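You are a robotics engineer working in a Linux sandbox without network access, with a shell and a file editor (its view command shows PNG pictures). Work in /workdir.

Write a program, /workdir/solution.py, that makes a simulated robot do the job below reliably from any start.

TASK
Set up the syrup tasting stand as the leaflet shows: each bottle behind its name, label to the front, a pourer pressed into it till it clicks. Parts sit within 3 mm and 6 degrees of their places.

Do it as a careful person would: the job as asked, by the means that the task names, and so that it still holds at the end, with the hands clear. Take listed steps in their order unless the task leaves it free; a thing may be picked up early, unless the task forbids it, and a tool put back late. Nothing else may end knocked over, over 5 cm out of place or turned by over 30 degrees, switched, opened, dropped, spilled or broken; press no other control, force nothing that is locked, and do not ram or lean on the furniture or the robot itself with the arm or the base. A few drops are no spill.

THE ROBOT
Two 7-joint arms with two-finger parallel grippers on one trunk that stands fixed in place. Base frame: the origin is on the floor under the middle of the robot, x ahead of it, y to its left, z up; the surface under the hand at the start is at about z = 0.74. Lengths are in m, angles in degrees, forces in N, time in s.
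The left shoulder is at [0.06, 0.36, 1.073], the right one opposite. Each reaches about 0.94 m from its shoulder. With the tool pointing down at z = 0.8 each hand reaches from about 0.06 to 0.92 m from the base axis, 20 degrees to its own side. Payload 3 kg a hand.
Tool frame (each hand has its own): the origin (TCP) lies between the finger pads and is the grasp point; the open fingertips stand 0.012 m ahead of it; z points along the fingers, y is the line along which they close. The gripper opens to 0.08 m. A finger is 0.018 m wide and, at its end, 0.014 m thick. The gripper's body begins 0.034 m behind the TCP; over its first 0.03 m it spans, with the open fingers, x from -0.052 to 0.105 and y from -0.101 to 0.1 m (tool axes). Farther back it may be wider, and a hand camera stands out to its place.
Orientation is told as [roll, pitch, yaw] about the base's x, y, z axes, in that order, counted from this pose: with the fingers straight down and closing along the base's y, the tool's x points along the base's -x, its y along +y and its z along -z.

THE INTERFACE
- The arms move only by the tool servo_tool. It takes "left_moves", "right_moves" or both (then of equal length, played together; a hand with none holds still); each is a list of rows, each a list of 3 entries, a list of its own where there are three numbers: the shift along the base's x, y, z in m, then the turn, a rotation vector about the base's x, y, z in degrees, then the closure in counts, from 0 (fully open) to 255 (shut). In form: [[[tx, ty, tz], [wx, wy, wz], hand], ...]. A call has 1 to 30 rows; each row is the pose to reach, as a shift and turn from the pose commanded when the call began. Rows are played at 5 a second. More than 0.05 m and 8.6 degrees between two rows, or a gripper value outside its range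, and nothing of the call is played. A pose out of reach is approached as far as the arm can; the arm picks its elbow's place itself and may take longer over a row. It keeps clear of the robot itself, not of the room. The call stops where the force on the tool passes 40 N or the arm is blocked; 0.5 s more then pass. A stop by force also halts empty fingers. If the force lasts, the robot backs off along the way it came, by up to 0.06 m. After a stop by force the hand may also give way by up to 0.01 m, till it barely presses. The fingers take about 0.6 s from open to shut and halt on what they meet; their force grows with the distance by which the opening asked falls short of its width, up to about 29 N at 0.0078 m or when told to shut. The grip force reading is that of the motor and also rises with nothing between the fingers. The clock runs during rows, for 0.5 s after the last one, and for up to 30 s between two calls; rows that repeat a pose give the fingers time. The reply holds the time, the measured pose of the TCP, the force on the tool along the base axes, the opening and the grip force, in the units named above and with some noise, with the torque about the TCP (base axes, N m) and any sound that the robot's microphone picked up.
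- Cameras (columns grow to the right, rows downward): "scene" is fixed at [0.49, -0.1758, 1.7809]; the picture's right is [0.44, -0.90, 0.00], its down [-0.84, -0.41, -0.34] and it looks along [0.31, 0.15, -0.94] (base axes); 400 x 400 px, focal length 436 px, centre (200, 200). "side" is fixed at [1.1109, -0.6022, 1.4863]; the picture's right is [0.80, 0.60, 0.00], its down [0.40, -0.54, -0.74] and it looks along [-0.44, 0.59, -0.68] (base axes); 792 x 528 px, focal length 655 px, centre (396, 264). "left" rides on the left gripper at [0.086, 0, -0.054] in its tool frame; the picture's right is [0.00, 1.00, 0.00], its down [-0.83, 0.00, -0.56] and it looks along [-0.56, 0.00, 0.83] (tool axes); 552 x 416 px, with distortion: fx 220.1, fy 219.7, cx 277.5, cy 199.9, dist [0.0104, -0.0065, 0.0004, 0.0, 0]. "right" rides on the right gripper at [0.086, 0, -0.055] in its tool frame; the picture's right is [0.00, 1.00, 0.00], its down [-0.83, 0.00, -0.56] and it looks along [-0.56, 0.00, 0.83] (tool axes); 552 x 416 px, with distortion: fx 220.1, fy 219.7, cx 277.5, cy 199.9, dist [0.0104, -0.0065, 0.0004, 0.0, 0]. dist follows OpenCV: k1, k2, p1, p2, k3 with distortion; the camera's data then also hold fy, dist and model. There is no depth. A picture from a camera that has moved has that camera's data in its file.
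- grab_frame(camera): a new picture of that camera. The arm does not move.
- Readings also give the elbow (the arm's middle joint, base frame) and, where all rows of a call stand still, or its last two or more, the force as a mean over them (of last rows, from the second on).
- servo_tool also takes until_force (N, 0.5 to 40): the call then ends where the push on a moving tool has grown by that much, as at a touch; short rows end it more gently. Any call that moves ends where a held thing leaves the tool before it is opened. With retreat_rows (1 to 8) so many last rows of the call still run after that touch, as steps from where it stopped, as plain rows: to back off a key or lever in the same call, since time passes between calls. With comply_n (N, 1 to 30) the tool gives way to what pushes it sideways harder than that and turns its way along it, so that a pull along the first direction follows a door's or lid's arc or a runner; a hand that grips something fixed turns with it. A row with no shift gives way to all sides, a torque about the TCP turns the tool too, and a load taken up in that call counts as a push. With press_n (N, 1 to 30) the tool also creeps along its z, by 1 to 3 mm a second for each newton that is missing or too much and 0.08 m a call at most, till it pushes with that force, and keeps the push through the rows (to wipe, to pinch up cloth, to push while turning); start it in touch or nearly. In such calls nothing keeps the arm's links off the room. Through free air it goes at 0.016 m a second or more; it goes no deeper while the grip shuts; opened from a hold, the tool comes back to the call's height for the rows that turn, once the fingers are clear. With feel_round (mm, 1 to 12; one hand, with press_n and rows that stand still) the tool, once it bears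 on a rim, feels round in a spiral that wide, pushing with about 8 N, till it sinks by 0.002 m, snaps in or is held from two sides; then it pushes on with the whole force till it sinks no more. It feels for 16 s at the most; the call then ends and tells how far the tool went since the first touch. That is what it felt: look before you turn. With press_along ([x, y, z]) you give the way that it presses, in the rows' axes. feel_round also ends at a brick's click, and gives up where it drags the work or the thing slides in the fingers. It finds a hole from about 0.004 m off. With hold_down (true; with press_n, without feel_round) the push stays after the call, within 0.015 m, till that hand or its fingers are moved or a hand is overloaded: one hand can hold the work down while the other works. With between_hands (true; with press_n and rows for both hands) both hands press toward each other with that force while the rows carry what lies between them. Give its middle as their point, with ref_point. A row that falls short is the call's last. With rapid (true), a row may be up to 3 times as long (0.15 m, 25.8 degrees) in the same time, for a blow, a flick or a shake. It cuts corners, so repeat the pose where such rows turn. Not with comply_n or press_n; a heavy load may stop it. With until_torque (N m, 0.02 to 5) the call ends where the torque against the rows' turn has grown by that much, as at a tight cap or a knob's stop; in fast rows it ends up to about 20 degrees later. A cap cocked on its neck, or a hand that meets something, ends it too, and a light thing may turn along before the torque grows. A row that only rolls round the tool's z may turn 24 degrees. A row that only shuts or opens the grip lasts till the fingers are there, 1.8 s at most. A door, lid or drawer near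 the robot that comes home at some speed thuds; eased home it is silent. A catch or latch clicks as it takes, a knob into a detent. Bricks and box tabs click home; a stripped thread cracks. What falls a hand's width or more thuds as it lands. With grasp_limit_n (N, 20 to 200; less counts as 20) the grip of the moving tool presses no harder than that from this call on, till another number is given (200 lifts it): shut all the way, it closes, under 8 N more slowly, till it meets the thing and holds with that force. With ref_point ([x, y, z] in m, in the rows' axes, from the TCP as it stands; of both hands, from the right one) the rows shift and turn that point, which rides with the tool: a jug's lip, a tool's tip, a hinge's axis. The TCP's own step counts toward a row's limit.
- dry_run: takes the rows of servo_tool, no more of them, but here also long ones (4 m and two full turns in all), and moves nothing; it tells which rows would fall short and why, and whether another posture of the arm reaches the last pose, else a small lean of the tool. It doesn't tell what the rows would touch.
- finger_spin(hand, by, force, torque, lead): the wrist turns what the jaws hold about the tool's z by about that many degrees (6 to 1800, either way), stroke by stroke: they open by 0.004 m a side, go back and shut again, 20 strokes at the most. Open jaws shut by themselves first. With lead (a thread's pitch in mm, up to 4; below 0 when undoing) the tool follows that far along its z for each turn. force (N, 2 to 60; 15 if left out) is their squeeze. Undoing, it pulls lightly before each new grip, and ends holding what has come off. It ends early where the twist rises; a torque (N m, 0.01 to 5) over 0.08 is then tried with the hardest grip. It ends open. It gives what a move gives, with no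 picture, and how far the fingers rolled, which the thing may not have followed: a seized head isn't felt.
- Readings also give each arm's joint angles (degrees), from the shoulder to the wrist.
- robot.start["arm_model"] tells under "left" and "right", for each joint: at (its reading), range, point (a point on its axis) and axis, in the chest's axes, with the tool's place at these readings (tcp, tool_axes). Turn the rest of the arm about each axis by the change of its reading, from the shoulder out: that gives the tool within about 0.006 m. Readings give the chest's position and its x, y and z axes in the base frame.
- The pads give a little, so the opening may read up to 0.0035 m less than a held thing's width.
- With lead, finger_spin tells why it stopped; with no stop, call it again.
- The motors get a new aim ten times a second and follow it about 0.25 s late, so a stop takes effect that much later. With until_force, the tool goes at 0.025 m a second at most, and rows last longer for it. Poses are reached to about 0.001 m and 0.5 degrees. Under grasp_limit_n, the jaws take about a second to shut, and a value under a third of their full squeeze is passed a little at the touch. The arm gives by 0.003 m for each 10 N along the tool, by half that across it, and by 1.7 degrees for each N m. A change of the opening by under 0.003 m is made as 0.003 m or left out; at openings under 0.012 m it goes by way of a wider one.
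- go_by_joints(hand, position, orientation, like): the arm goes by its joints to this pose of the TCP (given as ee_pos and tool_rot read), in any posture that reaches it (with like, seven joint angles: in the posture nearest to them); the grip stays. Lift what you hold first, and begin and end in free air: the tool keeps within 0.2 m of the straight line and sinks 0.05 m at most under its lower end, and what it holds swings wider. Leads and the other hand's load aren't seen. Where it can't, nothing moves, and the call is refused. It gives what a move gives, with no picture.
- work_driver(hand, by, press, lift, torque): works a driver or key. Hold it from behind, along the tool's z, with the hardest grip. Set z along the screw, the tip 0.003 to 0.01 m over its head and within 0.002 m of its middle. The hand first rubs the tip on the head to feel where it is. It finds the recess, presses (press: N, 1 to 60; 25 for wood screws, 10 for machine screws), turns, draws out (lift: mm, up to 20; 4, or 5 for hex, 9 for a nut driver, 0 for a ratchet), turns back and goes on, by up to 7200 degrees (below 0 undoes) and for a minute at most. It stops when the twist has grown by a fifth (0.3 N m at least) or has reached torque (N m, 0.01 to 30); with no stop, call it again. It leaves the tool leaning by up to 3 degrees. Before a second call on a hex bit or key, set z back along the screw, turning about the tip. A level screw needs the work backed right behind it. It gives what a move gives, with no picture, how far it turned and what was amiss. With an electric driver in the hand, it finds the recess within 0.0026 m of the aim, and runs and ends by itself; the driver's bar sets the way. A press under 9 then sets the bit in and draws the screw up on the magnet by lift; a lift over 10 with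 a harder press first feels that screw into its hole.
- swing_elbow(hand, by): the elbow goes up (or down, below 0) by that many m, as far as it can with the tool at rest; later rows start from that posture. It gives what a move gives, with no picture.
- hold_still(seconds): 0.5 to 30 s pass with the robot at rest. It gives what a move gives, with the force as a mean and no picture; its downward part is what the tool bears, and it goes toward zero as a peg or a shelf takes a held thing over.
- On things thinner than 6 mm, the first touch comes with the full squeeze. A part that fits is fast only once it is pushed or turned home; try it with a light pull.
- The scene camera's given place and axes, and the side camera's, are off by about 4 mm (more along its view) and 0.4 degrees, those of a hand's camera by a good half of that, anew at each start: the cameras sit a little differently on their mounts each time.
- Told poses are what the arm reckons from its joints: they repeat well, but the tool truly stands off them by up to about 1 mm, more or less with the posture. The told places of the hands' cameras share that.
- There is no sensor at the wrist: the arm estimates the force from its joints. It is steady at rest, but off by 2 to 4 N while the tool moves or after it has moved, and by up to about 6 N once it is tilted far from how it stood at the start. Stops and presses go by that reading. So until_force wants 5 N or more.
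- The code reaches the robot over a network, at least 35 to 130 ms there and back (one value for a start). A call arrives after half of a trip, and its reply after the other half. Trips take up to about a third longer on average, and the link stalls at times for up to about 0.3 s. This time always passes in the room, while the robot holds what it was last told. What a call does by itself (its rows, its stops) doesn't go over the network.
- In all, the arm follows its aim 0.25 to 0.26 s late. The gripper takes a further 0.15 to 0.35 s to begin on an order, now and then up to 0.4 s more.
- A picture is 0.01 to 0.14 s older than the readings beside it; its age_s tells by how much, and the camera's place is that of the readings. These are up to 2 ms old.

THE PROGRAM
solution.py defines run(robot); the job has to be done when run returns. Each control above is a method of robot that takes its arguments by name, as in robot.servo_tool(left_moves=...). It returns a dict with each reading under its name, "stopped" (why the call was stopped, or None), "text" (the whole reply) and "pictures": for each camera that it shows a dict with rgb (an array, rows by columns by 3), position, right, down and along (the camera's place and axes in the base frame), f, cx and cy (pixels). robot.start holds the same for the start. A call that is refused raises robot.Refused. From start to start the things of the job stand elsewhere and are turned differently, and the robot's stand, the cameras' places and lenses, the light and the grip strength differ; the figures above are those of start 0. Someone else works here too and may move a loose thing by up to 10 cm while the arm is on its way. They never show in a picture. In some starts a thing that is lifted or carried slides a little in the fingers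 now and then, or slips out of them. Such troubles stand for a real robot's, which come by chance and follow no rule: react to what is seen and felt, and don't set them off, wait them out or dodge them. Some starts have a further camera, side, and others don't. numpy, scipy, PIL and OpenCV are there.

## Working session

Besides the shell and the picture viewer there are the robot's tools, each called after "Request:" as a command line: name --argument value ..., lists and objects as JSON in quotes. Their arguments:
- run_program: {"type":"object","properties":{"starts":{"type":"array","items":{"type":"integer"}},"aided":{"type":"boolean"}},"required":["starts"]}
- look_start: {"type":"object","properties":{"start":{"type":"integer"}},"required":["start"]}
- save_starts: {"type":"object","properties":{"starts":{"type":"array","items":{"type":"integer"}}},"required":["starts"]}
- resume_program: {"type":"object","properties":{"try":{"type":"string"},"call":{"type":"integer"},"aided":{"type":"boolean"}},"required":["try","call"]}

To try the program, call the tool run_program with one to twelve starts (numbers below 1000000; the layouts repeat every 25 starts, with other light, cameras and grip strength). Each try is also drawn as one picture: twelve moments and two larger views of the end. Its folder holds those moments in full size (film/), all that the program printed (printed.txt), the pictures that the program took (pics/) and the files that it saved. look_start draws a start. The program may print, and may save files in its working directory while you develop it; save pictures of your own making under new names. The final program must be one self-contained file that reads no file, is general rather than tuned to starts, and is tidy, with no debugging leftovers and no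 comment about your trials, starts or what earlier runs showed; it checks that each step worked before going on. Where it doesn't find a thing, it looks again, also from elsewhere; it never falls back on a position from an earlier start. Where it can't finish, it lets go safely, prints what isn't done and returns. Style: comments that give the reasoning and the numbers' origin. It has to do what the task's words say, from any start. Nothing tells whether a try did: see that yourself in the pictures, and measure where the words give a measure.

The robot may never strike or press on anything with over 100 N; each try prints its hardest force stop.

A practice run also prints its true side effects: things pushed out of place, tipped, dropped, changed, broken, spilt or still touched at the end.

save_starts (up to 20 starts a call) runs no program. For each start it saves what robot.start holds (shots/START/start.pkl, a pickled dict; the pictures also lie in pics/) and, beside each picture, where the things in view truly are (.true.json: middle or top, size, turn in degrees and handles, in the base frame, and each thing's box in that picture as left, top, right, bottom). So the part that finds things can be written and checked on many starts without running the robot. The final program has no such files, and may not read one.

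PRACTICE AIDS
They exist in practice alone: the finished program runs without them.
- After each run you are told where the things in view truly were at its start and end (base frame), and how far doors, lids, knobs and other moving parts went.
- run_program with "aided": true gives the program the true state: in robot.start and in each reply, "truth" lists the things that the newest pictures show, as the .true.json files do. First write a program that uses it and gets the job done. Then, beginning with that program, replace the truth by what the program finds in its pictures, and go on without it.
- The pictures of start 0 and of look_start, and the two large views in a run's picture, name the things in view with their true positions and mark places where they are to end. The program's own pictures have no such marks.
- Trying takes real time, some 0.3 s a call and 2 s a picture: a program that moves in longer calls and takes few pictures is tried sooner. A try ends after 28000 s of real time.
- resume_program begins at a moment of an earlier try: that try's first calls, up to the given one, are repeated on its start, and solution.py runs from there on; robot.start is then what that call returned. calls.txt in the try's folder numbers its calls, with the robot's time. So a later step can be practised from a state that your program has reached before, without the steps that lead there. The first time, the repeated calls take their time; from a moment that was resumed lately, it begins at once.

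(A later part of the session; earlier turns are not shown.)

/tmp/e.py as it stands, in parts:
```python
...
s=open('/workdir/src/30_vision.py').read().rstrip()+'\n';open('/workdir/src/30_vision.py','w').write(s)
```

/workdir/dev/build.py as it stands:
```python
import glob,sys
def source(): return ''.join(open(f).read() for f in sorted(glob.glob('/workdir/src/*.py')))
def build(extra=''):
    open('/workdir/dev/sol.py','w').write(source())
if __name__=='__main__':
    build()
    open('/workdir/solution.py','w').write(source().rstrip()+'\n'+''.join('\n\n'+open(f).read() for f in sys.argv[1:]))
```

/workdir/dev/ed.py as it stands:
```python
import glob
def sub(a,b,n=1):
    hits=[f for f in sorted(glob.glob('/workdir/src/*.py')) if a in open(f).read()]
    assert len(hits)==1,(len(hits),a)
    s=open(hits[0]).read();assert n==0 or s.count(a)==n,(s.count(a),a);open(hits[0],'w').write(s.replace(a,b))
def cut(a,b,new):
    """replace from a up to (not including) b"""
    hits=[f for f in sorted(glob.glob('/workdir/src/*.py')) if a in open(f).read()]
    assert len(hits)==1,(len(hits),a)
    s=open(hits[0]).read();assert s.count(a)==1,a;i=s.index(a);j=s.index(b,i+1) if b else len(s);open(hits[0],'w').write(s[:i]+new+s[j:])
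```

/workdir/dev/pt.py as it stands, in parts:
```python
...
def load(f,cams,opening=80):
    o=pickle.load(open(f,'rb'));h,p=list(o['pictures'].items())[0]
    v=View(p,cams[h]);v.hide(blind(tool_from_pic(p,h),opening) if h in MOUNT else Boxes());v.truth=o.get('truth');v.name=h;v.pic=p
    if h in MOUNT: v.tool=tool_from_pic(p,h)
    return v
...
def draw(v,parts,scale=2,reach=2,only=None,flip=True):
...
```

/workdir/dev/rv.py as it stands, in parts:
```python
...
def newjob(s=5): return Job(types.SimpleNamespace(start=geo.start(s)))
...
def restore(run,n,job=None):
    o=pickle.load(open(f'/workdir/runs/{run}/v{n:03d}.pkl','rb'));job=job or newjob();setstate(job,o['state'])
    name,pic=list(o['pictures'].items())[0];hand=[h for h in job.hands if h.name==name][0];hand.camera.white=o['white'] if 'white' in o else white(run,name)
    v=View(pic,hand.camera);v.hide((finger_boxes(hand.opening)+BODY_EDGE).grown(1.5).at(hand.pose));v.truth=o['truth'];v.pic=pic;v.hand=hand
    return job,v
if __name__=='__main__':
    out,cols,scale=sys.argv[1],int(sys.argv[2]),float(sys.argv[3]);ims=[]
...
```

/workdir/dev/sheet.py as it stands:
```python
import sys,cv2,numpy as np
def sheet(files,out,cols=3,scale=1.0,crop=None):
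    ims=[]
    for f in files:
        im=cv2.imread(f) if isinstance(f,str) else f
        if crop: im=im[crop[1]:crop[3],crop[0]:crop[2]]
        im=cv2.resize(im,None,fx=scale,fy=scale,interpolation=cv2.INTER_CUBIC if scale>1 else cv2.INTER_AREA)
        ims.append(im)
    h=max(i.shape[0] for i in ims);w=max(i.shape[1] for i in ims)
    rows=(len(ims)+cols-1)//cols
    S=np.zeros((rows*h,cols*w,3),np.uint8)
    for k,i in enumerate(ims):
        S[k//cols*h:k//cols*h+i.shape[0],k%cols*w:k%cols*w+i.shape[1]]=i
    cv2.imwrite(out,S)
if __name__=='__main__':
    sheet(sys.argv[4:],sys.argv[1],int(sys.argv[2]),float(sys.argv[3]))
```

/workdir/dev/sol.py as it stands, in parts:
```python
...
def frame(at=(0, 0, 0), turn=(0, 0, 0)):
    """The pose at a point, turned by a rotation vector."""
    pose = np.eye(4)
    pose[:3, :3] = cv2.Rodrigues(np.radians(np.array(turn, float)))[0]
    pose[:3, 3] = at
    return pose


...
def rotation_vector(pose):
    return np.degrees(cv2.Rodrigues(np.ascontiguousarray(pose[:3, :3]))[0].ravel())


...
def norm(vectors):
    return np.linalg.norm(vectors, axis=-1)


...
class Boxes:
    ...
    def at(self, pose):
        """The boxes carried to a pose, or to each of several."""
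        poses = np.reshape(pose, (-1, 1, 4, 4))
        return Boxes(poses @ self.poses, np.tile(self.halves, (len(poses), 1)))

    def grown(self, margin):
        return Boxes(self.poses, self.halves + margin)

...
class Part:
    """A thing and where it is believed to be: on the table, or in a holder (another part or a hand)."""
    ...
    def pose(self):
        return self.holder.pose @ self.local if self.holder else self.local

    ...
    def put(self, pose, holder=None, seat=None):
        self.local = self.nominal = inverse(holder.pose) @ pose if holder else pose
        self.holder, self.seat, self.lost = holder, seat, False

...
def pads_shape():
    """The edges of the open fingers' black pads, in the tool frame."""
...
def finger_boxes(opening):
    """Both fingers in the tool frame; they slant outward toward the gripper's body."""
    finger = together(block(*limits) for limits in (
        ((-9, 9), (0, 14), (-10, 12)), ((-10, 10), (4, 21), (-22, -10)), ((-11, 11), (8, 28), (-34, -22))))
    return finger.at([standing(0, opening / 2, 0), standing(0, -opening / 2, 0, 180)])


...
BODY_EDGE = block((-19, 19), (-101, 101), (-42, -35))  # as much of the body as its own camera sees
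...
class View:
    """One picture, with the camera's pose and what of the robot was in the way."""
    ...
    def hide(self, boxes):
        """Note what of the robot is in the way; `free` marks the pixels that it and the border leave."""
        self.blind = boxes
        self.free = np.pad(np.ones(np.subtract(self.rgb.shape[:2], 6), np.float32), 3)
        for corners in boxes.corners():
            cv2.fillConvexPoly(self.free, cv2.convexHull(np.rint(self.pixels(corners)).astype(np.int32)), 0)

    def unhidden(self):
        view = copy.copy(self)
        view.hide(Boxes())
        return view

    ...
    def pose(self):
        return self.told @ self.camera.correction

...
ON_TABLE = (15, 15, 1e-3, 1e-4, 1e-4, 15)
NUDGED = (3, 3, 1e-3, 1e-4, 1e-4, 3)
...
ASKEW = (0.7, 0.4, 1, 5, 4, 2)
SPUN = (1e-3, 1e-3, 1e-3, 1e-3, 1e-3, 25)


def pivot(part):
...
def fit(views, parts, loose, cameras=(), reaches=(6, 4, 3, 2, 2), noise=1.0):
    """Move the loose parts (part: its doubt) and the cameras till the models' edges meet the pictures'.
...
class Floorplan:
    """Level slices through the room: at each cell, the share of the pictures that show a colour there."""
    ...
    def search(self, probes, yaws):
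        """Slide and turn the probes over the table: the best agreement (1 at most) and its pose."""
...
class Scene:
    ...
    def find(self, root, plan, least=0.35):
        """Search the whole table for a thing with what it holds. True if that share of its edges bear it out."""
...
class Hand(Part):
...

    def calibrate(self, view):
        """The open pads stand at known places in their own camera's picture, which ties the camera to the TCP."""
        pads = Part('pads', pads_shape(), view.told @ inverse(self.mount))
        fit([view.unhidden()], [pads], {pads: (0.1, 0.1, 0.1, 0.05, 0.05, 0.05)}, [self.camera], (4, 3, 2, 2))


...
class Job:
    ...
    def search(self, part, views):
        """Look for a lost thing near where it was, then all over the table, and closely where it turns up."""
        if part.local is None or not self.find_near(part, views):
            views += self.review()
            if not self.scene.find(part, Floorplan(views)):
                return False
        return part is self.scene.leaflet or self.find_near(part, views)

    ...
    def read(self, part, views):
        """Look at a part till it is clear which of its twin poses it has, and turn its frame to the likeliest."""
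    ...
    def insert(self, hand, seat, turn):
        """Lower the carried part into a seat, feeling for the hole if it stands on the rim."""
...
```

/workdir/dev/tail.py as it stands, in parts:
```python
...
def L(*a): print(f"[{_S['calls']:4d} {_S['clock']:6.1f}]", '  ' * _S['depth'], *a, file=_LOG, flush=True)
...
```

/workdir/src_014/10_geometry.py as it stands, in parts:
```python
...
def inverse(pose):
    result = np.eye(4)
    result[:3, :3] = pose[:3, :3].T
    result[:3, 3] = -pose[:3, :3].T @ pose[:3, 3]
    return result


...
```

View /workdir/runs/023_start91/film.png

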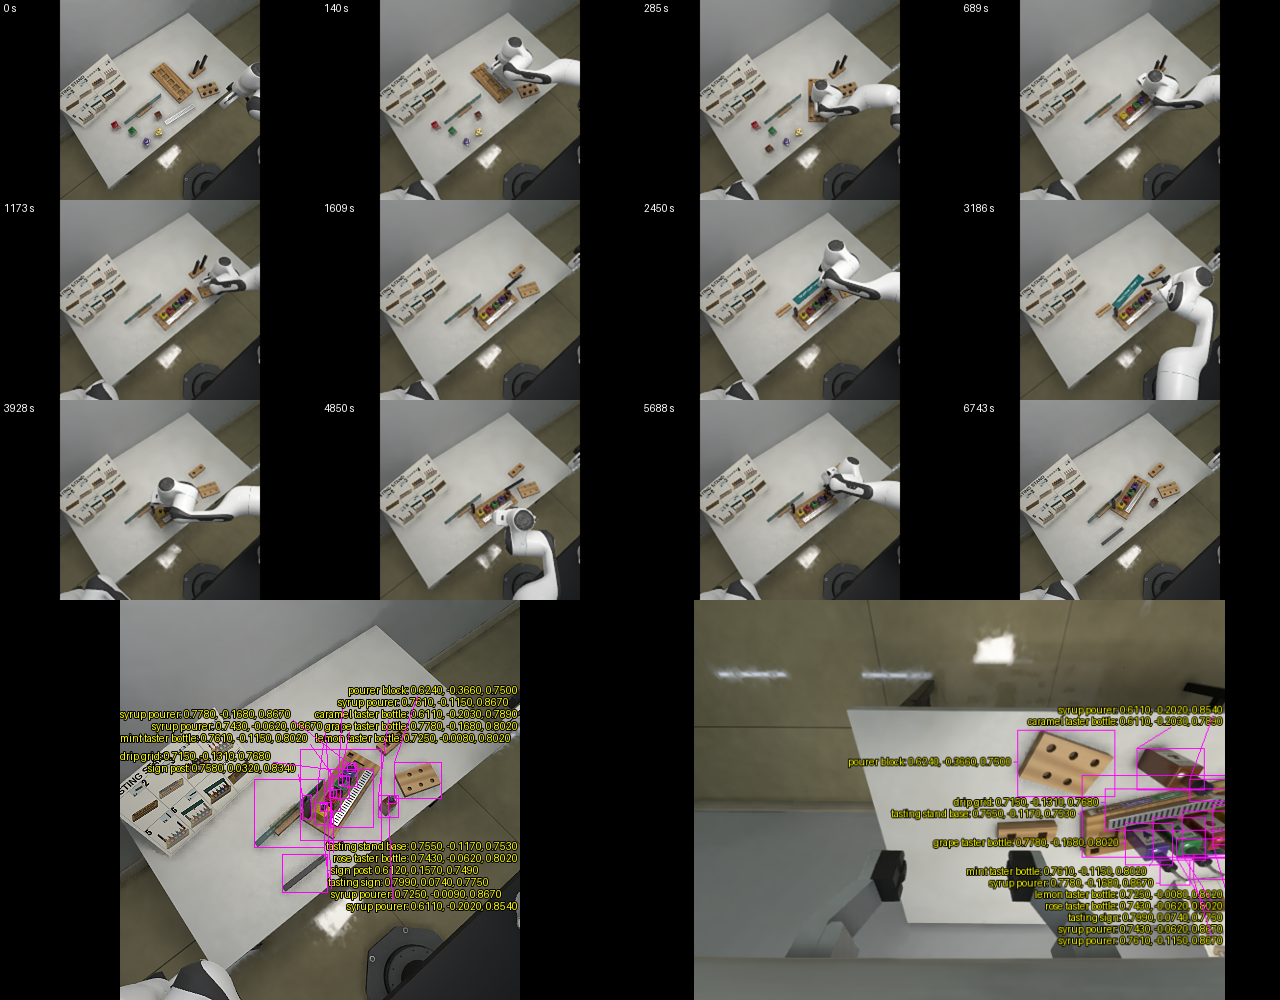

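```bash
cd /workdir; ls -l --time-style=full-iso runs/023_start*/log.txt | awk '{print $7,$9}' | cut -c1-8,19-; f=runs/023_start91/log.txt; grep -n "^\[  2[23] " $f | head -3 | cut -c1-100; awk '/^\[  22 /,/fill right drip/' $f | sed 's/ q \[[^]]*\]//' | grep -E "fit 10v|^ +[a-z]" | tail -24 | cut -c1-150; echo; awk '/^\[  39 .*inspect/,/rescue drip/' $f | sed 's/ q \[[^]]*\]//' | grep -vE "make_way|> servo|bottle d|block d|rest d" | cut -c1-150 | head -70
```

```text
04:20:06 runs/023_start86/log.txt
04:17:20 runs/023_start87/log.txt
04:17:25 runs/023_start88/log.txt
04:16:38 runs/023_start89/log.txt
04:16:49 runs/023_start90/log.txt
05:49:48 runs/023_start91/log.txt
04:18:17 runs/023_start92/log.txt
04:16:00 runs/023_start93/log.txt
04:15:52 runs/023_start94/log.txt
04:18:27 runs/023_start95/log.txt
04:21:39 runs/023_start96/log.txt
04:19:31 runs/023_start97/log.txt
34:[  22   42.5]    > servo r 15r  [660.8 -29.7 999.7] [ -0.2   0.  105.2] F [ 0.3 -0.9 -1.2] w80.0 
35:[  23   42.5]    look #10 right (661.0,-29.9,1000.0 y105.2 l0.2) open 80.0
36:[  23   42.5]    find base .
[  23   42.5]      fit 10v #10: drip grid d[ 3.4 -2.1 -5.6][ 0.  -0.3  0.1] n3181 s0.44 E
[  23   42.5]      fit 10v #10: drip grid d[-0.1 -2.6 -1.8][-0.   0.5 -0.7] n5412 s0.48 E
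[  23   42.5]      fit 10v #10: drip grid d[ 0.   1.5 -1. ][-0.  -0.1 -0.2] n5599 s0.40 E
[  23   42.5]      fit 10v #10: drip grid d[ 2.4  1.2 -3.3][-0.  -0.6 -0.2] n3470 s0.43 E
[  23   42.5]      fit 10v #10: drip grid d[-0.9  1.8  4.9][-0.   1.8 -0.7] n3291 s0.41 E
[  23   42.5]      fit 10v #10: drip grid d[-0.2  1.4  1. ][ 0.   0.1 -0.1] n5434 s0.46 E
[  23   42.5]      fit 10v #10: drip grid d[-0.2 -2.7  1.9][-0.   0.   0.1] n5594 s0.42 E
[  23   42.5]      fit 10v #10: drip grid d[-0.2 -2.1  5.7][0.  0.2 0.1] n3555 s0.40 E
[  23   42.5]      fit 10v #10: lemon bottle d[ 4.   2.3 -0. ][-0.  -0.  -1.5] n1004 s0.42 E
[  23   42.5]      fit 10v #10: rose bottle d[-0.3  0.4  0. ][ 0.  -0.  -5.8] n645 s0.63 E
[  23   42.5]      fit 10v #10: mint bottle d[-0.2 -1.9  0. ][-0.  -0.  -2.9] n835 s0.49 E
[  23   42.5]      fit 10v #10: grape bottle d[-2.2  3.2  0. ][-0.  -0.  -4.3] n679 s0.43 E
[  23   42.5]      fit 10v #10: caramel bottle d[-1.5 -0.8 -0. ][ -0.   -0.  -17.4] n1271 s0.42 E
[  23   42.5]    fit 10v #10: 
                      base d[ 0.1  0.5 -0. ][ 0.  -0.   0.2] n4144 s0.75 E 
                      pourer block d[-1.3  0.7  0. ][ 0.   0.  -0.3] n2594 s0.68 E 
                      post block d[-1.4  0.2  0. ][ 0.  -0.   0.6] n1475 s0.86 E 
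                      sign rest d[-0.3 -0.4 -0. ][0. 0. 0.] n1968 s0.82 E 
                      drip grid d[-0.1 -0.1 -0. ][ 0.  -0.  -0.6] n5485 s0.71 E 
                      lemon bottle d[-0.   0.3 -0. ][-0.  -0.  -0.3] n966 s0.53 E 
                      rose bottle d[-0.4  0.3 -0. ][ 0.  -0.  -0.1] n642 s0.68 E 
                      mint bottle d[-0.1  0.1  0. ][ 0.  -0.  -0.1] n801 s0.55 E 
                      grape bottle d[-0.2  0.2  0. ][-0.  -0.   0.3] n678 s0.53 E 
                      caramel bottle d[-0.6  0.1 -0. ][-0.  -0.  -0.4] n1276 s0.47 E

[  39   88.5]  inspect
[  39   88.5]    look_at . [ 0.  -0.7  0.7] .
[  41   93.0]      look #14 right (835.1,-222.6,909.6 y80.1 l0.2) open 80.0
[  41   93.0]    fit 1v #14: 
                      base d[-3.9  2.8  0. ][-0.  -0.   0.3] n1059 s0.60 E 
[  41   93.0]    fit 1v #14: base d[-3.8  2.7  0. ][-0.  -0.   0.3] n1059 s0.59 E
[  41   93.0]    fit 1v #14: base d[-3.9  2.8  0. ][-0.  -0.   0.4] n1059 s0.60 E
[  41   93.0]    fit 1v #14: base d[-2.  3.  0.][-0.  -0.   0.5] n1056 s0.59 E
[  41   93.0]    fit 1v #14: base d[4.1 2.8 0. ][-0.  -0.   0.4] n1059 s0.60 E
[  41   93.0]    fit 1v #14: base d[-3.8 -5.2  0. ][-0.  -0.   0.3] n1059 s0.59 E
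[  41   93.0]    fit 1v #14: base d[-3.8  2.   0. ][-0.  -0.   0.3] n1066 s0.34 E
[  41   93.0]    fit 1v #14: 
                      base d[-0.4  2.1  0. ][0. 0. 0.] n1060 s0.71 E 
                      drip grid d[-3.6  3.   0. ][-0.  -0.   0.4] n534 s0.93 E
[  41   93.0]    fit 1v #14: 
                      base d[ 4.6 -0.7 -0. ][-0.  -0.  -0.5] n1062 s0.71 E 
                      drip grid d[-0.  -0.2 -0. ][-1.5 -1.1 -0.4] n536 s0.93 E
[  41   93.0]    look_at . [ 0.  -0.7  0.7] .
[  43   97.8]      look #15 right (757.7,-237.3,1038.4 y20.0 l0.3) open 80.0
[  43   97.8]    fit 1v #15: 
                      base d[ 2.2 -1.9  0. ][-0.  -0.   0.3] n1064 s0.80 E 
[  43   97.8]    fit 1v #15: base d[ 2.2 -1.9  0. ][-0.  -0.   0.3] n1064 s0.80 E
[  43   97.8]    fit 1v #15: base d[ 2.2 -1.9  0. ][-0.  -0.   0.3] n1064 s0.80 E
[  43   97.8]    fit 1v #15: base d[ 4.2 -1.8  0. ][-0.  -0.   0.3] n1064 s0.74 E
[  43   97.8]    fit 1v #15: base d[ 0.2 -2.   0. ][-0.  -0.   0.3] n1052 s0.78 E
[  43   97.8]    fit 1v #15: base d[ 2.2 -9.9  0. ][-0.  -0.   0.3] n1064 s0.80 E
[  43   97.8]    fit 1v #15: base d[2.2 6.1 0. ][-0.  -0.   0.3] n1064 s0.80 E
[  43   97.8]    fit 1v #15: 
                      base d[-0.9 -2.   0. ][-0.  -0.   0.3] n1065 s0.91 E 
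                      drip grid d[ 2.3 -1.8  0.1][-0.  -0.   0.4] n524 s0.98 E
[  43   97.8]    fit 2v #15: 
                      base d[-0.6  0.9  0. ][ 0.   0.  -0.2] n2056 s0.75 E 
                      drip grid d[ 0.3 -0.5  0.2][-1.  -1.  -0.1] n1061 s0.87 E
[  43   97.8]    look_at . [ 0.  -0.7  0.7] .
[  45  102.5]      look #16 right (748.9,-361.6,1002.3 y60.2 l20.1) open 80.0
[  45  102.5]    fit 1v #16: 
                      base d[3.7 2.2 0. ][-0.  -0.   0.6] n958 s0.61 E 
[  45  102.5]    fit 1v #16: base d[4.  1.6 0. ][-0.  -0.   0.3] n986 s0.61 E
[  45  102.5]    fit 1v #16: base d[3.1 3.3 0. ][-0.  -0.   1.4] n992 s0.58 E
[  45  102.5]    fit 1v #16: base d[-5.   3.4  0. ][-0.  -0.   1.5] n993 s0.58 E
[  45  102.5]    fit 1v #16: base d[2.5 0.8 0. ][-0.  -0.  -0.3] n973 s0.63 E
[  45  102.5]    fit 1v #16: base d[ 3.4 -5.3  0. ][-0. -0.  1.] n990 s0.58 E
[  45  102.5]    fit 1v #16: base d[4.3 9.  0. ][-0. -0. -0.] n981 s0.61 E
[  45  102.5]    fit 1v #16: 
                      base d[0.7 1.6 0. ][-0.   0.   0.6] n991 s0.83 E 
                      drip grid d[4.  2.9 0.1][-0.  -0.   0.8] n495 s0.86 E
[  45  102.5]    fit 3v #16: 
                      base d[-0.6 -1.5  0. ][ 0.   0.  -0.7] n3097 s0.79 E 
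                      drip grid d[-0.  -0.4  0.5][-0.6 -0.9 -0.4] n1562 s0.92 E
[  45  102.5]    look_at . [ 0.  -0.7  0.7] .
[  47  107.0]      look #17 right (596.5,-295.5,1071.7 y19.7 l20.0) open 80.0
[  47  107.0]    fit 1v #17: 
                      base d[3.1 0.1 0. ][-0.  -0.   0.7] n1064 s0.70 E 
[  47  107.0]    fit 1v #17: base d[3.  0.1 0. ][-0.  -0.   0.7] n1064 s0.70 E
[  47  107.0]    fit 1v #17: base d[3.1 0.1 0. ][-0.  -0.   0.6] n1064 s0.70 E
[  47  107.0]    fit 1v #17: base d[-4.9  0.1  0. ][-0.  -0.   0.6] n1064 s0.70 E
[  47  107.0]    fit 1v #17: base d[ 2.2 -0.3  0. ][-0.  -0.   0.3] n1064 s0.76 E
[  47  107.0]    fit 1v #17: base d[ 3.1 -7.9  0. ][-0.  -0.   0.6] n1064 s0.70 E
[  47  107.0]    fit 1v #17: base d[3.1 8.1 0. ][-0.  -0.   0.6] n1064 s0.70 E
[  47  107.0]    fit 1v #17: 
                      base d[ 0.8 -0.4  0. ][-0.  -0.   0.4] n1065 s0.85 E 
                      drip grid d[3.4 0.2 0.1][-0.  -0.   0.6] n524 s0.90 E
[  47  107.0]    fit 4v #17: 
                      base d[-0.9 -0.  -0. ][ 0.   0.  -0.3] n4156 s0.80 E 
                      drip grid d[0.6 2.1 0.7][ 0.3 -0.9 -0.1] n2087 s0.90 E
[  47  107.0]    ! the drip grid does not sit as it should
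[  47  107.0]  find_lost .
[  47  107.0]    search drip grid .
[  47  107.0]      find_near drip grid .
[  47  107.0]        look_at . [0. 0. 1.] .
```

```bash
cd /workdir; f=runs/023_start91/log.txt; sed -n '36,48p' $f | cut -c1-130; cat > /tmp/cam.py <<'E'
import sys,glob,pickle;sys.path.insert(0,'/workdir/dev')
from rv import *
for d in sorted(sum((glob.glob(f'/workdir/runs/{a}*') for a in sys.argv[1:]),[])):
    o=pickle.load(open(d+'/v011.pkl','rb'));L=open(d+'/log.txt').read()
    import re
    m=re.search(r'fit 10v #10: \n +base d.*? s([\d.]+)',L)
    print(d[-11:],*[f'{h[4][:3,3]} {rotation_vector(h[4])}' for h in o['state']['hands']],m and m[1], L.count('does not sit')//1)
E
python3 /tmp/cam.py 023 022
```

```text
[  23   42.5]    find base .
[  23   42.5]      fit 10v #10: base d[ 0.   1.6 -0. ][ 0.   0.  -0.4] n4393 s0.32 E
[  23   42.5]      fit 10v #10: base d[ 0.1  0.  -0. ][-0.  0. -0.] n4216 s0.45 E
[  23   42.5]      fit 10v #10: base d[ 0.1  0.1 -0. ][0. 0. 0.] n4395 s0.32 E
[  23   42.5]      = True 1.2s
[  23   42.5]    fit 10v #10: base d[ 0.5  2.1 -0. ][ 0.  -0.  -0.5] n4234 s0.83 E
[  23   42.5]    find base .
[  23   42.5]      fit 10v #10: base d[ 0.8 -2.9 -0. ][ 0.  -0.  -0.9] n4221 s0.72 E
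[  23   42.5]      fit 10v #10: base d[ 0.4 -0.5 -0. ][ 0. -0.  0.] n4221 s0.72 E
[  23   42.5]      fit 10v #10: base d[-0.   0.6  0. ][-0.   0.   0.1] n4369 s0.44 E
[  23   42.5]      = True 1.1s
[  23   42.5]    find pourer block .
[  23   42.5]      fit 10v #10: pourer block d[ 0.8 -1.2  0. ][0.  0.  2.2] n2605 s0.58 E
022_start31 [ 1.58  1.42 -3.01] [-0.06 -0.32 -0.25] [ 3.08 -0.7   0.3 ] [0.04 0.17 0.  ] 0.92 0
022_start33 [ 2.07 -0.24 -1.62] [-0.11  0.16  0.01] [ 0.38 -2.32 -1.47] [0.06 0.19 0.05] 0.90 0
022_start37 [-0.84 -1.78  5.19] [0.03 0.1  0.02] [-0.45 -1.29 -4.5 ] [ 0.02  0.01 -0.13] 0.87 0
022_start43 [-0.82  0.27  2.06] [-0.01  0.07  0.11] [-0.38 -0.87  0.8 ] [ 0.18 -0.16 -0.34] 0.83 0
022_start44 [2.4 0.7 0.7] [-0.02  0.15 -0.07] [2.2  2.29 3.02] [ 0.27  0.01 -0.1 ] 0.90 0
022_start52 [-1.24  0.5  -0.23] [ 0.08  0.02 -0.12] [ 1.02 -2.37  3.35] [0.01 0.03 0.17] 0.86 0
022_start56 [0.05 1.6  2.83] [-0.01 -0.11 -0.15] [ 0.14 -3.01 -7.65] [0.16 0.06 0.13] 0.88 0
022_start59 [-1.45  1.41 -0.09] [-0.04 -0.23  0.26] [-1.36 -1.98 -2.1 ] [ 0.25 -0.19  0.09] 0.88 0
022_start75 [0.49 1.1  2.  ] [-0.05  0.02 -0.12] [ 1.09 -1.16  1.32] [-0.11  0.06  0.04] 0.89 0
022_start78 [ 0.96 -0.41 -2.77] [-0.13 -0.03  0.02] [ 1.22  0.66 -0.74] [ 0.01 -0.25 -0.1 ] 0.84 0
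022_start83 [ 0.86  0.44 -1.65] [-0.13  0.03  0.04] [-2.84 -0.2   7.31] [-0.06  0.1  -0.01] 0.92 0
022_start85 [-2.53  0.59 -0.02] [-0.    0.18  0.01] [0.08 0.14 4.51] [-0.16 -0.   -0.05] 0.80 0
023_start86 [ 0.07 -1.28 -0.63] [0.19 0.03 0.04] [-1.11 -0.99 -0.6 ] [ 0.12  0.05 -0.03] 0.84 0
023_start87 [ 0.67 -0.9  -2.85] [ 0.09 -0.07 -0.2 ] [-1.11  0.93  0.35] [-0.16 -0.3  -0.09] 0.90 0
023_start88 [ 2.67 -0.   -0.98] [-0.06 -0.    0.05] [-0.89 -0.07  5.02] [ 0.08 -0.22  0.17] 0.91 0
023_start89 [0.99 0.27 1.37] [ 0.23  0.33 -0.  ] [-1.18 -3.42 -1.49] [ 0.17  0.09 -0.02] 0.88 0
023_start90 [ 0.65  1.84 -0.59] [ 0.08 -0.2   0.09] [ 0.83  2.04 -2.73] [-0.12 -0.3   0.08] 0.85 0
023_start91 [1.41 0.03 2.03] [ 0.21  0.2  -0.04] [-0.88  1.33 -0.28] [ 0.08  0.35 -0.2 ] 0.75 9
023_start92 [-3.12  0.72 -0.71] [-0.04  0.1   0.02] [-1.19 -2.7   0.05] [ 0.12 -0.03 -0.1 ] 0.83 0
023_start93 [-1.39 -0.9  -0.14] [ 0.01 -0.12  0.24] [-1.56 -0.86 -3.66] [ 0.08 -0.11 -0.  ] 0.79 0
023_start94 [0.93 1.23 2.6 ] [ 0.04 -0.2  -0.09] [ 0.07 -1.59 -1.42] [ 0.09 -0.18 -0.07] 0.89 0
023_start95 [-2.1  -0.3   1.26] [-0.08 -0.28 -0.13] [ 1.17 -3.79 -2.91] [-0.05 -0.02  0.07] 0.90 0
023_start96 [ 0.68  0.38 -4.96] [-0.    0.29  0.1 ] [ 0.06 -0.07  2.13] [-0.02  0.23  0.15] 0.92 2
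023_start97 [ 0.36 -0.68 -0.94] [ 0.16 -0.   -0.01] [ 0.96 -2.52 -3.89] [-0.06 -0.28  0.01] 0.91 0
```

```bash
cd /workdir; cat > dev/cal.py <<'E'
"""cal.py RUN... : replay the camera calibration of the survey"""
import sys,glob,pickle,os;sys.path.insert(0,'/workdir/dev')
from rv import *
np.set_printoptions(precision=2,suppress=True,linewidth=200)
def load(run):
    job=newjob();sweeps=[[],[]]
    for n in range(1,11):
        o=pickle.load(open(f'/workdir/runs/{run}/v{n:03d}.pkl','rb'));name,pic=list(o['pictures'].items())[0];k=name=='right';hand=job.hands[k]
        v=View(pic,hand.camera);v.hide((finger_boxes(o['state']['hands'][k][2])+BODY_EDGE).grown(1.5).at(v.told@inverse(hand.mount)));v.opening=o['state']['hands'][k][2];sweeps[k].append(v)
    return job,sweeps
def cams(job): return ' '.join(f'{h.camera.correction[:3,3]}{rotation_vector(h.camera.correction)}' for h in job.hands)
if __name__=='__main__':
  ims=[]
  for run in sys.argv[1:]:
    job,sweeps=load(run);scene=job.scene;views=sweeps[0]+sweeps[1];cameras=[h.camera for h in job.hands]
    scene.find(scene.base,Floorplan(views),least=.15)
    r=fit(views,scene.parts,{scene.base:ON_TABLE},cameras,(8,6,4,3,2),noise=10);print(run,'base',r[scene.base],cams(job),scene.base.pose[:3,3])
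    for hand,sweep in zip(job.hands,sweeps):
        for view in sweep[1:4]:
            pads=Part('pads',pads_shape(),view.told@inverse(hand.mount))
            if view is sweep[2]: ims.append(draw(view.unhidden(),[pads],2)[:420,150:950])
            r=fit([view.unhidden()],[pads],{pads:(.1,.1,.1,.05,.05,.05)},[hand.camera],(4,3,2,2));print('  pads',view.opening,r[pads],cams(job))
            if view is sweep[2]: ims.append(draw(view.unhidden(),[pads],2)[:420,150:950])
  sheet(ims,'/tmp/cal.png',2,.8)
E
python3 dev/cal.py 023_start91; grep -n "def draw" -A12 dev/pt.py | cut -c1-200
```

```text
023_start91 base (4234, np.float64(0.8346717052432687)) [ 1.37 -0.93  1.96][0.11 0.13 0.03] [ 0.86  0.49 -2.89][-0.04  0.02 -0.01] [ 837.52 -193.43  740.  ]
  pads 80.0 (188, np.float64(1.0)) [ 1.61 -0.05  2.07][0.17 0.12 0.02] [ 0.86  0.49 -2.89][-0.04  0.02 -0.01]
  pads 80.0 (188, np.float64(0.973404255319149)) [ 1.58 -0.05  2.08][0.16 0.13 0.01] [ 0.86  0.49 -2.89][-0.04  0.02 -0.01]
  pads 80.0 (188, np.float64(0.9946808510638298)) [ 1.6  -0.06  2.07][0.15 0.13 0.02] [ 0.86  0.49 -2.89][-0.04  0.02 -0.01]
  pads 80.0 (188, np.float64(0.7180851063829787)) [ 1.6  -0.06  2.07][0.15 0.13 0.02] [-0.22  1.17 -0.18][-0.01  0.05 -0.12]
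  pads 80.0 (188, np.float64(0.8404255319148937)) [ 1.6  -0.06  2.07][0.15 0.13 0.02] [-0.22  1.2  -0.19][-0.    0.04 -0.11]
  pads 80.0 (188, np.float64(0.7606382978723404)) [ 1.6  -0.06  2.07][0.15 0.13 0.02] [-0.22  1.19 -0.18][-0.    0.03 -0.13]
36:def draw(v,parts,scale=2,reach=2,only=None,flip=True):
37-    im=cv2.resize(np.clip(v.rgb[...,::-1]*200,0,255).astype(np.uint8),None,fx=scale,fy=scale,interpolation=cv2.INTER_CUBIC)
38-    parts=[p for p in parts if p.known]
39-    for p in only or parts:
40-        pts,g,off,cl=v.edges(p,together(o.boxes.grown(1) for o in parts if o is not p),reach)
41-        if not len(pts): continue
42-        for uv,o,c in zip(v.pixels(pts),off,cl):
43-            col=(0,255,0) if abs(o)<1 and c>.3 else (0,0,255) if c>.3 else (255,128,0)
44-            cv2.circle(im,tuple(int(round(x*16)) for x in (uv+.5)*scale-.5),14,col,-1,cv2.LINE_AA,4)
45-    return np.ascontiguousarray(im[::-1,::-1]) if flip else im
46-def survey(s,cams,names='l0 l1 l2 l3 l4 r0 r1 r2 r3 r4'):
47-    return [load(f'/workdir/runs/009_start{s}/{n}.pkl',cams) for n in names.split()]
48-STARTS=(0,1,2,3,4,6,8,9,11,12,13,16)
```

View /tmp/cal.png

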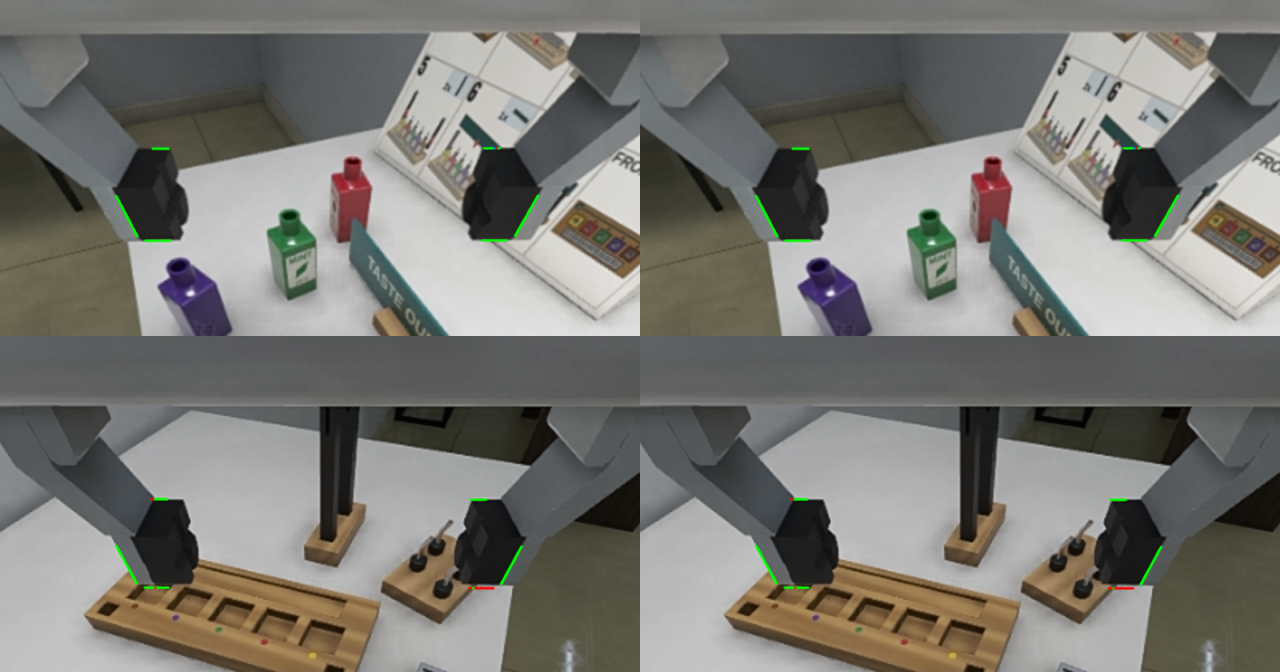

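```bash
cd /workdir; export OMP_NUM_THREADS=1 OPENBLAS_NUM_THREADS=1; cat > /tmp/cal1.py <<'E'
import sys;sys.path.insert(0,'/workdir/dev')
from cal import *
runs=[os.path.basename(d) for d in sorted(glob.glob('/workdir/runs/014*')+glob.glob('/workdir/runs/019*')+glob.glob('/workdir/runs/02[013]*'))][int(sys.argv[1])::2]
out={}
for run in runs:
    job,sweeps=load(run);scene=job.scene;views=sweeps[0]+sweeps[1];cameras=[h.camera for h in job.hands]
    scene.find(scene.base,Floorplan(views),least=.15)
    r=fit(views,scene.parts,{scene.base:ON_TABLE},cameras,(8,6,4,3,2),noise=10);s=[]
    out[run]=(scene.base.pose,[(c.correction.copy(),c.information.copy()) for c in cameras])
    for hand,sweep in zip(job.hands,sweeps):
        c0=hand.camera.correction.copy()
        for view in sweep[1:4]:
            pads=Part('pads',pads_shape(),view.told@inverse(hand.mount))
            s.append(fit([view.unhidden()],[pads],{pads:(.1,.1,.1,.05,.05,.05)},[hand.camera],(4,3,2,2))[pads][1])
        s.append(norm((hand.camera.correction-c0)[:3,3]))
    r2=fit(views,scene.parts,{scene.base:NUDGED},cameras,(2,2),noise=5)
    print(run,f'{r[scene.base][1]:.2f} {r2[scene.base][1]:.2f}',np.array(s),flush=True)
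pickle.dump(out,open(f'/tmp/cal_{sys.argv[1]}.pkl','wb'))
E
(python3 /tmp/cal1.py 0 > /tmp/c0.txt & python3 /tmp/cal1.py 1 > /tmp/c1.txt; wait); sort /tmp/c0.txt /tmp/c1.txt | cut -c5-
```

```text
start25 0.87 0.88 [1.   0.99 1.   1.07 1.   1.   1.   1.69]
start26 0.76 0.82 [1.   0.97 0.93 0.83 1.   0.99 0.96 1.75]
start27 0.90 0.89 [1.   1.   0.97 1.37 1.   1.   1.   1.12]
start29 0.87 0.87 [1.   0.94 0.93 1.82 1.   1.   1.   1.31]
start30 0.79 0.84 [1.   0.98 1.   1.1  1.   1.   1.   1.89]
start31 0.87 0.88 [1.   1.   0.99 1.76 1.   1.   0.99 0.33]
start33 0.84 0.85 [1.   1.   1.   0.89 0.9  1.   0.91 1.44]
start34 0.88 0.88 [1.   0.95 1.   1.16 1.   1.   1.   1.1 ]
start36 0.82 0.82 [0.96 1.   1.   0.93 1.   1.   1.   1.37]
start37 0.83 0.86 [1.   1.   0.98 1.93 1.   0.95 0.96 1.36]
start43 0.82 0.82 [0.99 0.98 1.   0.45 1.   1.   0.94 1.05]
start44 0.88 0.89 [1.   1.   0.95 0.31 1.   1.   0.97 1.35]
start50 0.88 0.88 [1.   0.97 1.   1.4  1.   0.98 0.96 1.62]
start51 0.73 0.85 [1.   0.98 1.   4.65 1.   1.   1.   1.37]
start52 0.87 0.86 [1.   1.   0.95 1.01 1.   1.   1.   1.75]
start53 0.84 0.83 [1.   1.   1.   2.33 1.   1.   0.96 1.35]
start54 0.85 0.84 [1.   0.96 0.93 0.96 1.   1.   1.   0.72]
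start55 0.83 0.83 [1.   1.   1.   0.74 1.   1.   1.   2.09]
start56 0.76 0.84 [1.   1.   0.99 1.48 1.   1.   1.   3.  ]
start57 0.80 0.82 [1.   1.   0.99 1.32 1.   0.97 1.   0.56]
start58 0.87 0.84 [1.   0.93 1.   2.82 0.87 1.   0.96 2.01]
start59 0.85 0.86 [1.   0.98 1.   0.3  1.   1.   1.   0.38]
start60 0.83 0.82 [1.   1.   1.   1.64 1.   1.   0.92 0.58]
start61 0.80 0.80 [1.   1.   0.97 0.82 1.   0.93 1.   1.09]
start62 0.86 0.87 [1.   1.   1.   1.24 1.   0.95 0.94 0.58]
start63 0.85 0.86 [1.   1.   1.   1.31 0.96 1.   0.98 0.62]
start64 0.85 0.87 [1.   1.   1.   1.76 0.93 0.9  0.95 0.85]
start65 0.80 0.82 [1.   0.95 1.   0.98 1.   0.93 1.   2.37]
start66 0.85 0.88 [1.   1.   0.99 1.76 0.88 0.94 1.   2.15]
start67 0.76 0.78 [1.   0.99 1.   3.5  1.   1.   0.97 1.48]
start68 0.82 0.81 [0.98 1.   1.   0.53 1.   1.   1.   1.28]
start69 0.87 0.88 [1.   1.   0.97 0.91 1.   0.99 1.   0.83]
start70 0.84 0.86 [1.   0.98 1.   0.8  1.   1.   1.   1.1 ]
start71 0.86 0.85 [1.   1.   1.   2.34 1.   1.   0.88 0.82]
start72 0.86 0.86 [1.   1.   1.   1.64 0.96 1.   0.97 0.35]
start73 0.79 0.81 [1.   1.   1.   1.93 1.   1.   0.94 2.2 ]
start74 0.88 0.90 [1.   1.   1.   0.73 1.   1.   0.94 1.57]
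start75 0.89 0.89 [1.   1.   1.   0.76 1.   1.   1.   1.43]
start76 0.80 0.83 [1.   0.94 0.92 0.96 1.   1.   0.93 1.61]
start77 0.87 0.89 [1.   1.   1.   0.72 1.   1.   1.   3.51]
start78 0.81 0.82 [1.   1.   1.   1.1  1.   1.   0.95 1.44]
start79 0.85 0.86 [1.   0.99 0.94 1.94 1.   1.   1.   1.75]
start80 0.81 0.83 [1.   0.98 1.   1.41 1.   1.   1.   1.96]
start81 0.88 0.88 [1.   1.   1.   0.83 1.   1.   0.99 0.22]
start82 0.83 0.84 [1.   0.98 1.   0.36 1.   0.96 0.97 1.37]
start83 0.75 0.89 [1.   1.   0.92 0.46 0.88 1.   0.87 5.91]
start84 0.75 0.85 [1.   0.99 1.   4.97 1.   1.   0.95 0.87]
start85 0.77 0.77 [0.99 0.98 1.   1.61 1.   1.   1.   1.5 ]
start86 0.81 0.81 [1.   1.   0.96 0.19 1.   0.98 1.   0.28]
start87 0.87 0.89 [1.   1.   1.   1.09 1.   0.98 1.   1.02]
start88 0.90 0.89 [1.   1.   0.96 0.85 0.97 0.95 0.85 2.13]
start89 0.84 0.86 [1.   1.   1.   1.09 0.98 0.94 0.9  0.76]
start90 0.84 0.85 [0.98 1.   0.99 1.3  1.   0.94 1.   1.64]
start91 0.83 0.73 [1.   0.97 0.99 0.9  0.72 0.84 0.76 3.  ]
start92 0.81 0.82 [1.   0.99 1.   1.12 1.   1.   1.   0.41]
start93 0.81 0.79 [1.   1.   1.   0.56 1.   1.   1.   1.9 ]
start94 0.88 0.88 [1.   1.   0.97 1.24 1.   1.   1.   1.05]
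start95 0.89 0.89 [1.   0.96 1.   1.08 1.   1.   1.   1.39]
start96 0.86 0.89 [1.   1.   1.   2.08 1.   1.   0.92 1.42]
start97 0.88 0.89 [1.   0.99 0.93 0.56 1.   1.   0.96 1.78]
```

```bash
cd /workdir; export OMP_NUM_THREADS=1 OPENBLAS_NUM_THREADS=1; cat > /tmp/e.py <<'E'
import sys;sys.path.insert(0,'/workdir/dev')
from ed import *
cut('    def calibrate(self, view):',None,'''    def calibrate(self, views):
        """The open pads stand at known places in their own camera's pictures, which ties the camera to the TCP."""
        camera, correction, information = self.camera, self.camera.correction, self.camera.information

        def attempt(shift):
            camera.correction, camera.information, shares = correction @ frame(shift), information, []
            for view in views:
                pads = Part('pads', pads_shape(), view.told @ inverse(self.mount))
                shares.append(fit([view.unhidden()], [pads], {pads: FIXED}, [camera], (4, 3, 2, 2))[pads][1])
            return np.mean(shares) - norm(shift) / 100, camera.correction, camera.information

        # A fit can stick on the fingers' outline, just beside the pads', so others start from around it.
        _, camera.correction, camera.information = max(
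            map(attempt, 3 * np.array([0 * X, X, -X, Y, -Y, Z, -Z])), key=lambda entry: entry[0])
''')
sub('''            for view in sweep[1:4]:
                hand.calibrate(view)''','''            hand.calibrate(sweep[1:4])''')
sub("SPUN = (1e-3, 1e-3, 1e-3, 1e-3, 1e-3, 25)\n","SPUN = (1e-3, 1e-3, 1e-3, 1e-3, 1e-3, 25)\nFIXED = (0.1, 0.1, 0.1, 0.05, 0.05, 0.05)  # to the hand, whose pose is told to about that\n")
E
python3 /tmp/e.py; python3 -c "
import sys;sys.path.insert(0,'dev');import build;build.build()"; head -12 dev/pt.py | cut -c1-160
cat > /tmp/cal2.py <<'E'
import sys;sys.path.insert(0,'/workdir/dev')
from cal import *
import time
rng=np.random.default_rng(0);bad=0;n=0
for run,(pose,cs) in pickle.load(open(f'/tmp/cal_{sys.argv[1]}.pkl','rb')).items():
    job,sweeps=load(run);scene=job.scene;scene.base.put(pose);views=sweeps[0]+sweeps[1];cameras=[h.camera for h in job.hands];dev=[]
    for hand,sweep,(c,i) in zip(job.hands,sweeps,cs):
        R=[]
        for shift in (rng.normal(0,1.5,3),rng.normal(0,1.5,3),0*X):
            hand.camera.correction,hand.camera.information=c@frame(shift),i;t=time.time();hand.calibrate(sweep[1:4]);t=time.time()-t;R.append(hand.camera.correction[:3,3])
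        dev+=list(norm(np.array(R[:2])-R[2]))
    r2=fit(views,scene.parts,{scene.base:NUDGED},cameras,(2,2),noise=5);n+=4;bad+=sum(d>1 for d in dev)
    if max(dev)>1 or '91' in run or r2[scene.base][1]<.79: print(run,f'{r2[scene.base][1]:.2f}',np.array(dev),cams(job),f'{t:.1f}s',flush=True)
print(bad,n)
E
(python3 /tmp/cal2.py 0 > /tmp/c0.txt & python3 /tmp/cal2.py 1 > /tmp/c1.txt; wait); sort /tmp/c0.txt /tmp/c1.txt
```

```text
import sys;sys.path.insert(0,'/workdir/dev')
import build;build.build()
import sol
from sol import *
import pickle,time,glob
from sheet import sheet
np.set_printoptions(precision=2,suppress=True,linewidth=200)
MOUNT={'left':(85.5,0,-54.3),'right':(85.6,0,-55.5)}
def tool_from_pic(p,h):
    Ct=np.array([[0,1,0],[-0.8268,0,-0.5625],[-0.5625,0,0.8268]]).T
    R=np.array([p['right'],p['down'],p['along']]).T@Ct.T
    T=np.eye(4);T[:3,:3]=R;T[:3,3]=1000*p['position']-R@MOUNT[h];return T
0 120
020_start67 0.78 [0.77 0.35 0.27 0.67] [ 1.87  0.25 -6.01][-0.03 -0.29  0.01] [ 0.44 -1.65  1.24][-0.06  0.04  0.16] 0.2s
021_start85 0.77 [0.28 0.54 0.2  0.34] [-2.25  0.57  0.  ][-0.01  0.06  0.08] [-0.05  0.14  4.51][-0.16  0.05 -0.07] 0.2s
023_start88 0.89 [0.43 5.05 0.21 0.17] [ 2.59 -0.02 -0.99][-0.06  0.02  0.01] [-1.07 -0.14  5.07][ 0.03 -0.16  0.11] 0.2s
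023_start91 0.85 [0.41 0.16 0.81 0.37] [1.55 0.06 2.02][0.23 0.15 0.01] [ 2.4  -0.8  -3.83][-0.06 -0.06 -0.07] 0.2s
023_start93 0.79 [0.34 0.14 0.22 0.11] [-1.39 -0.91 -0.15][ 0.01 -0.13  0.23] [-1.57 -0.88 -3.66][ 0.07 -0.09  0.02] 0.2s
1 120
```

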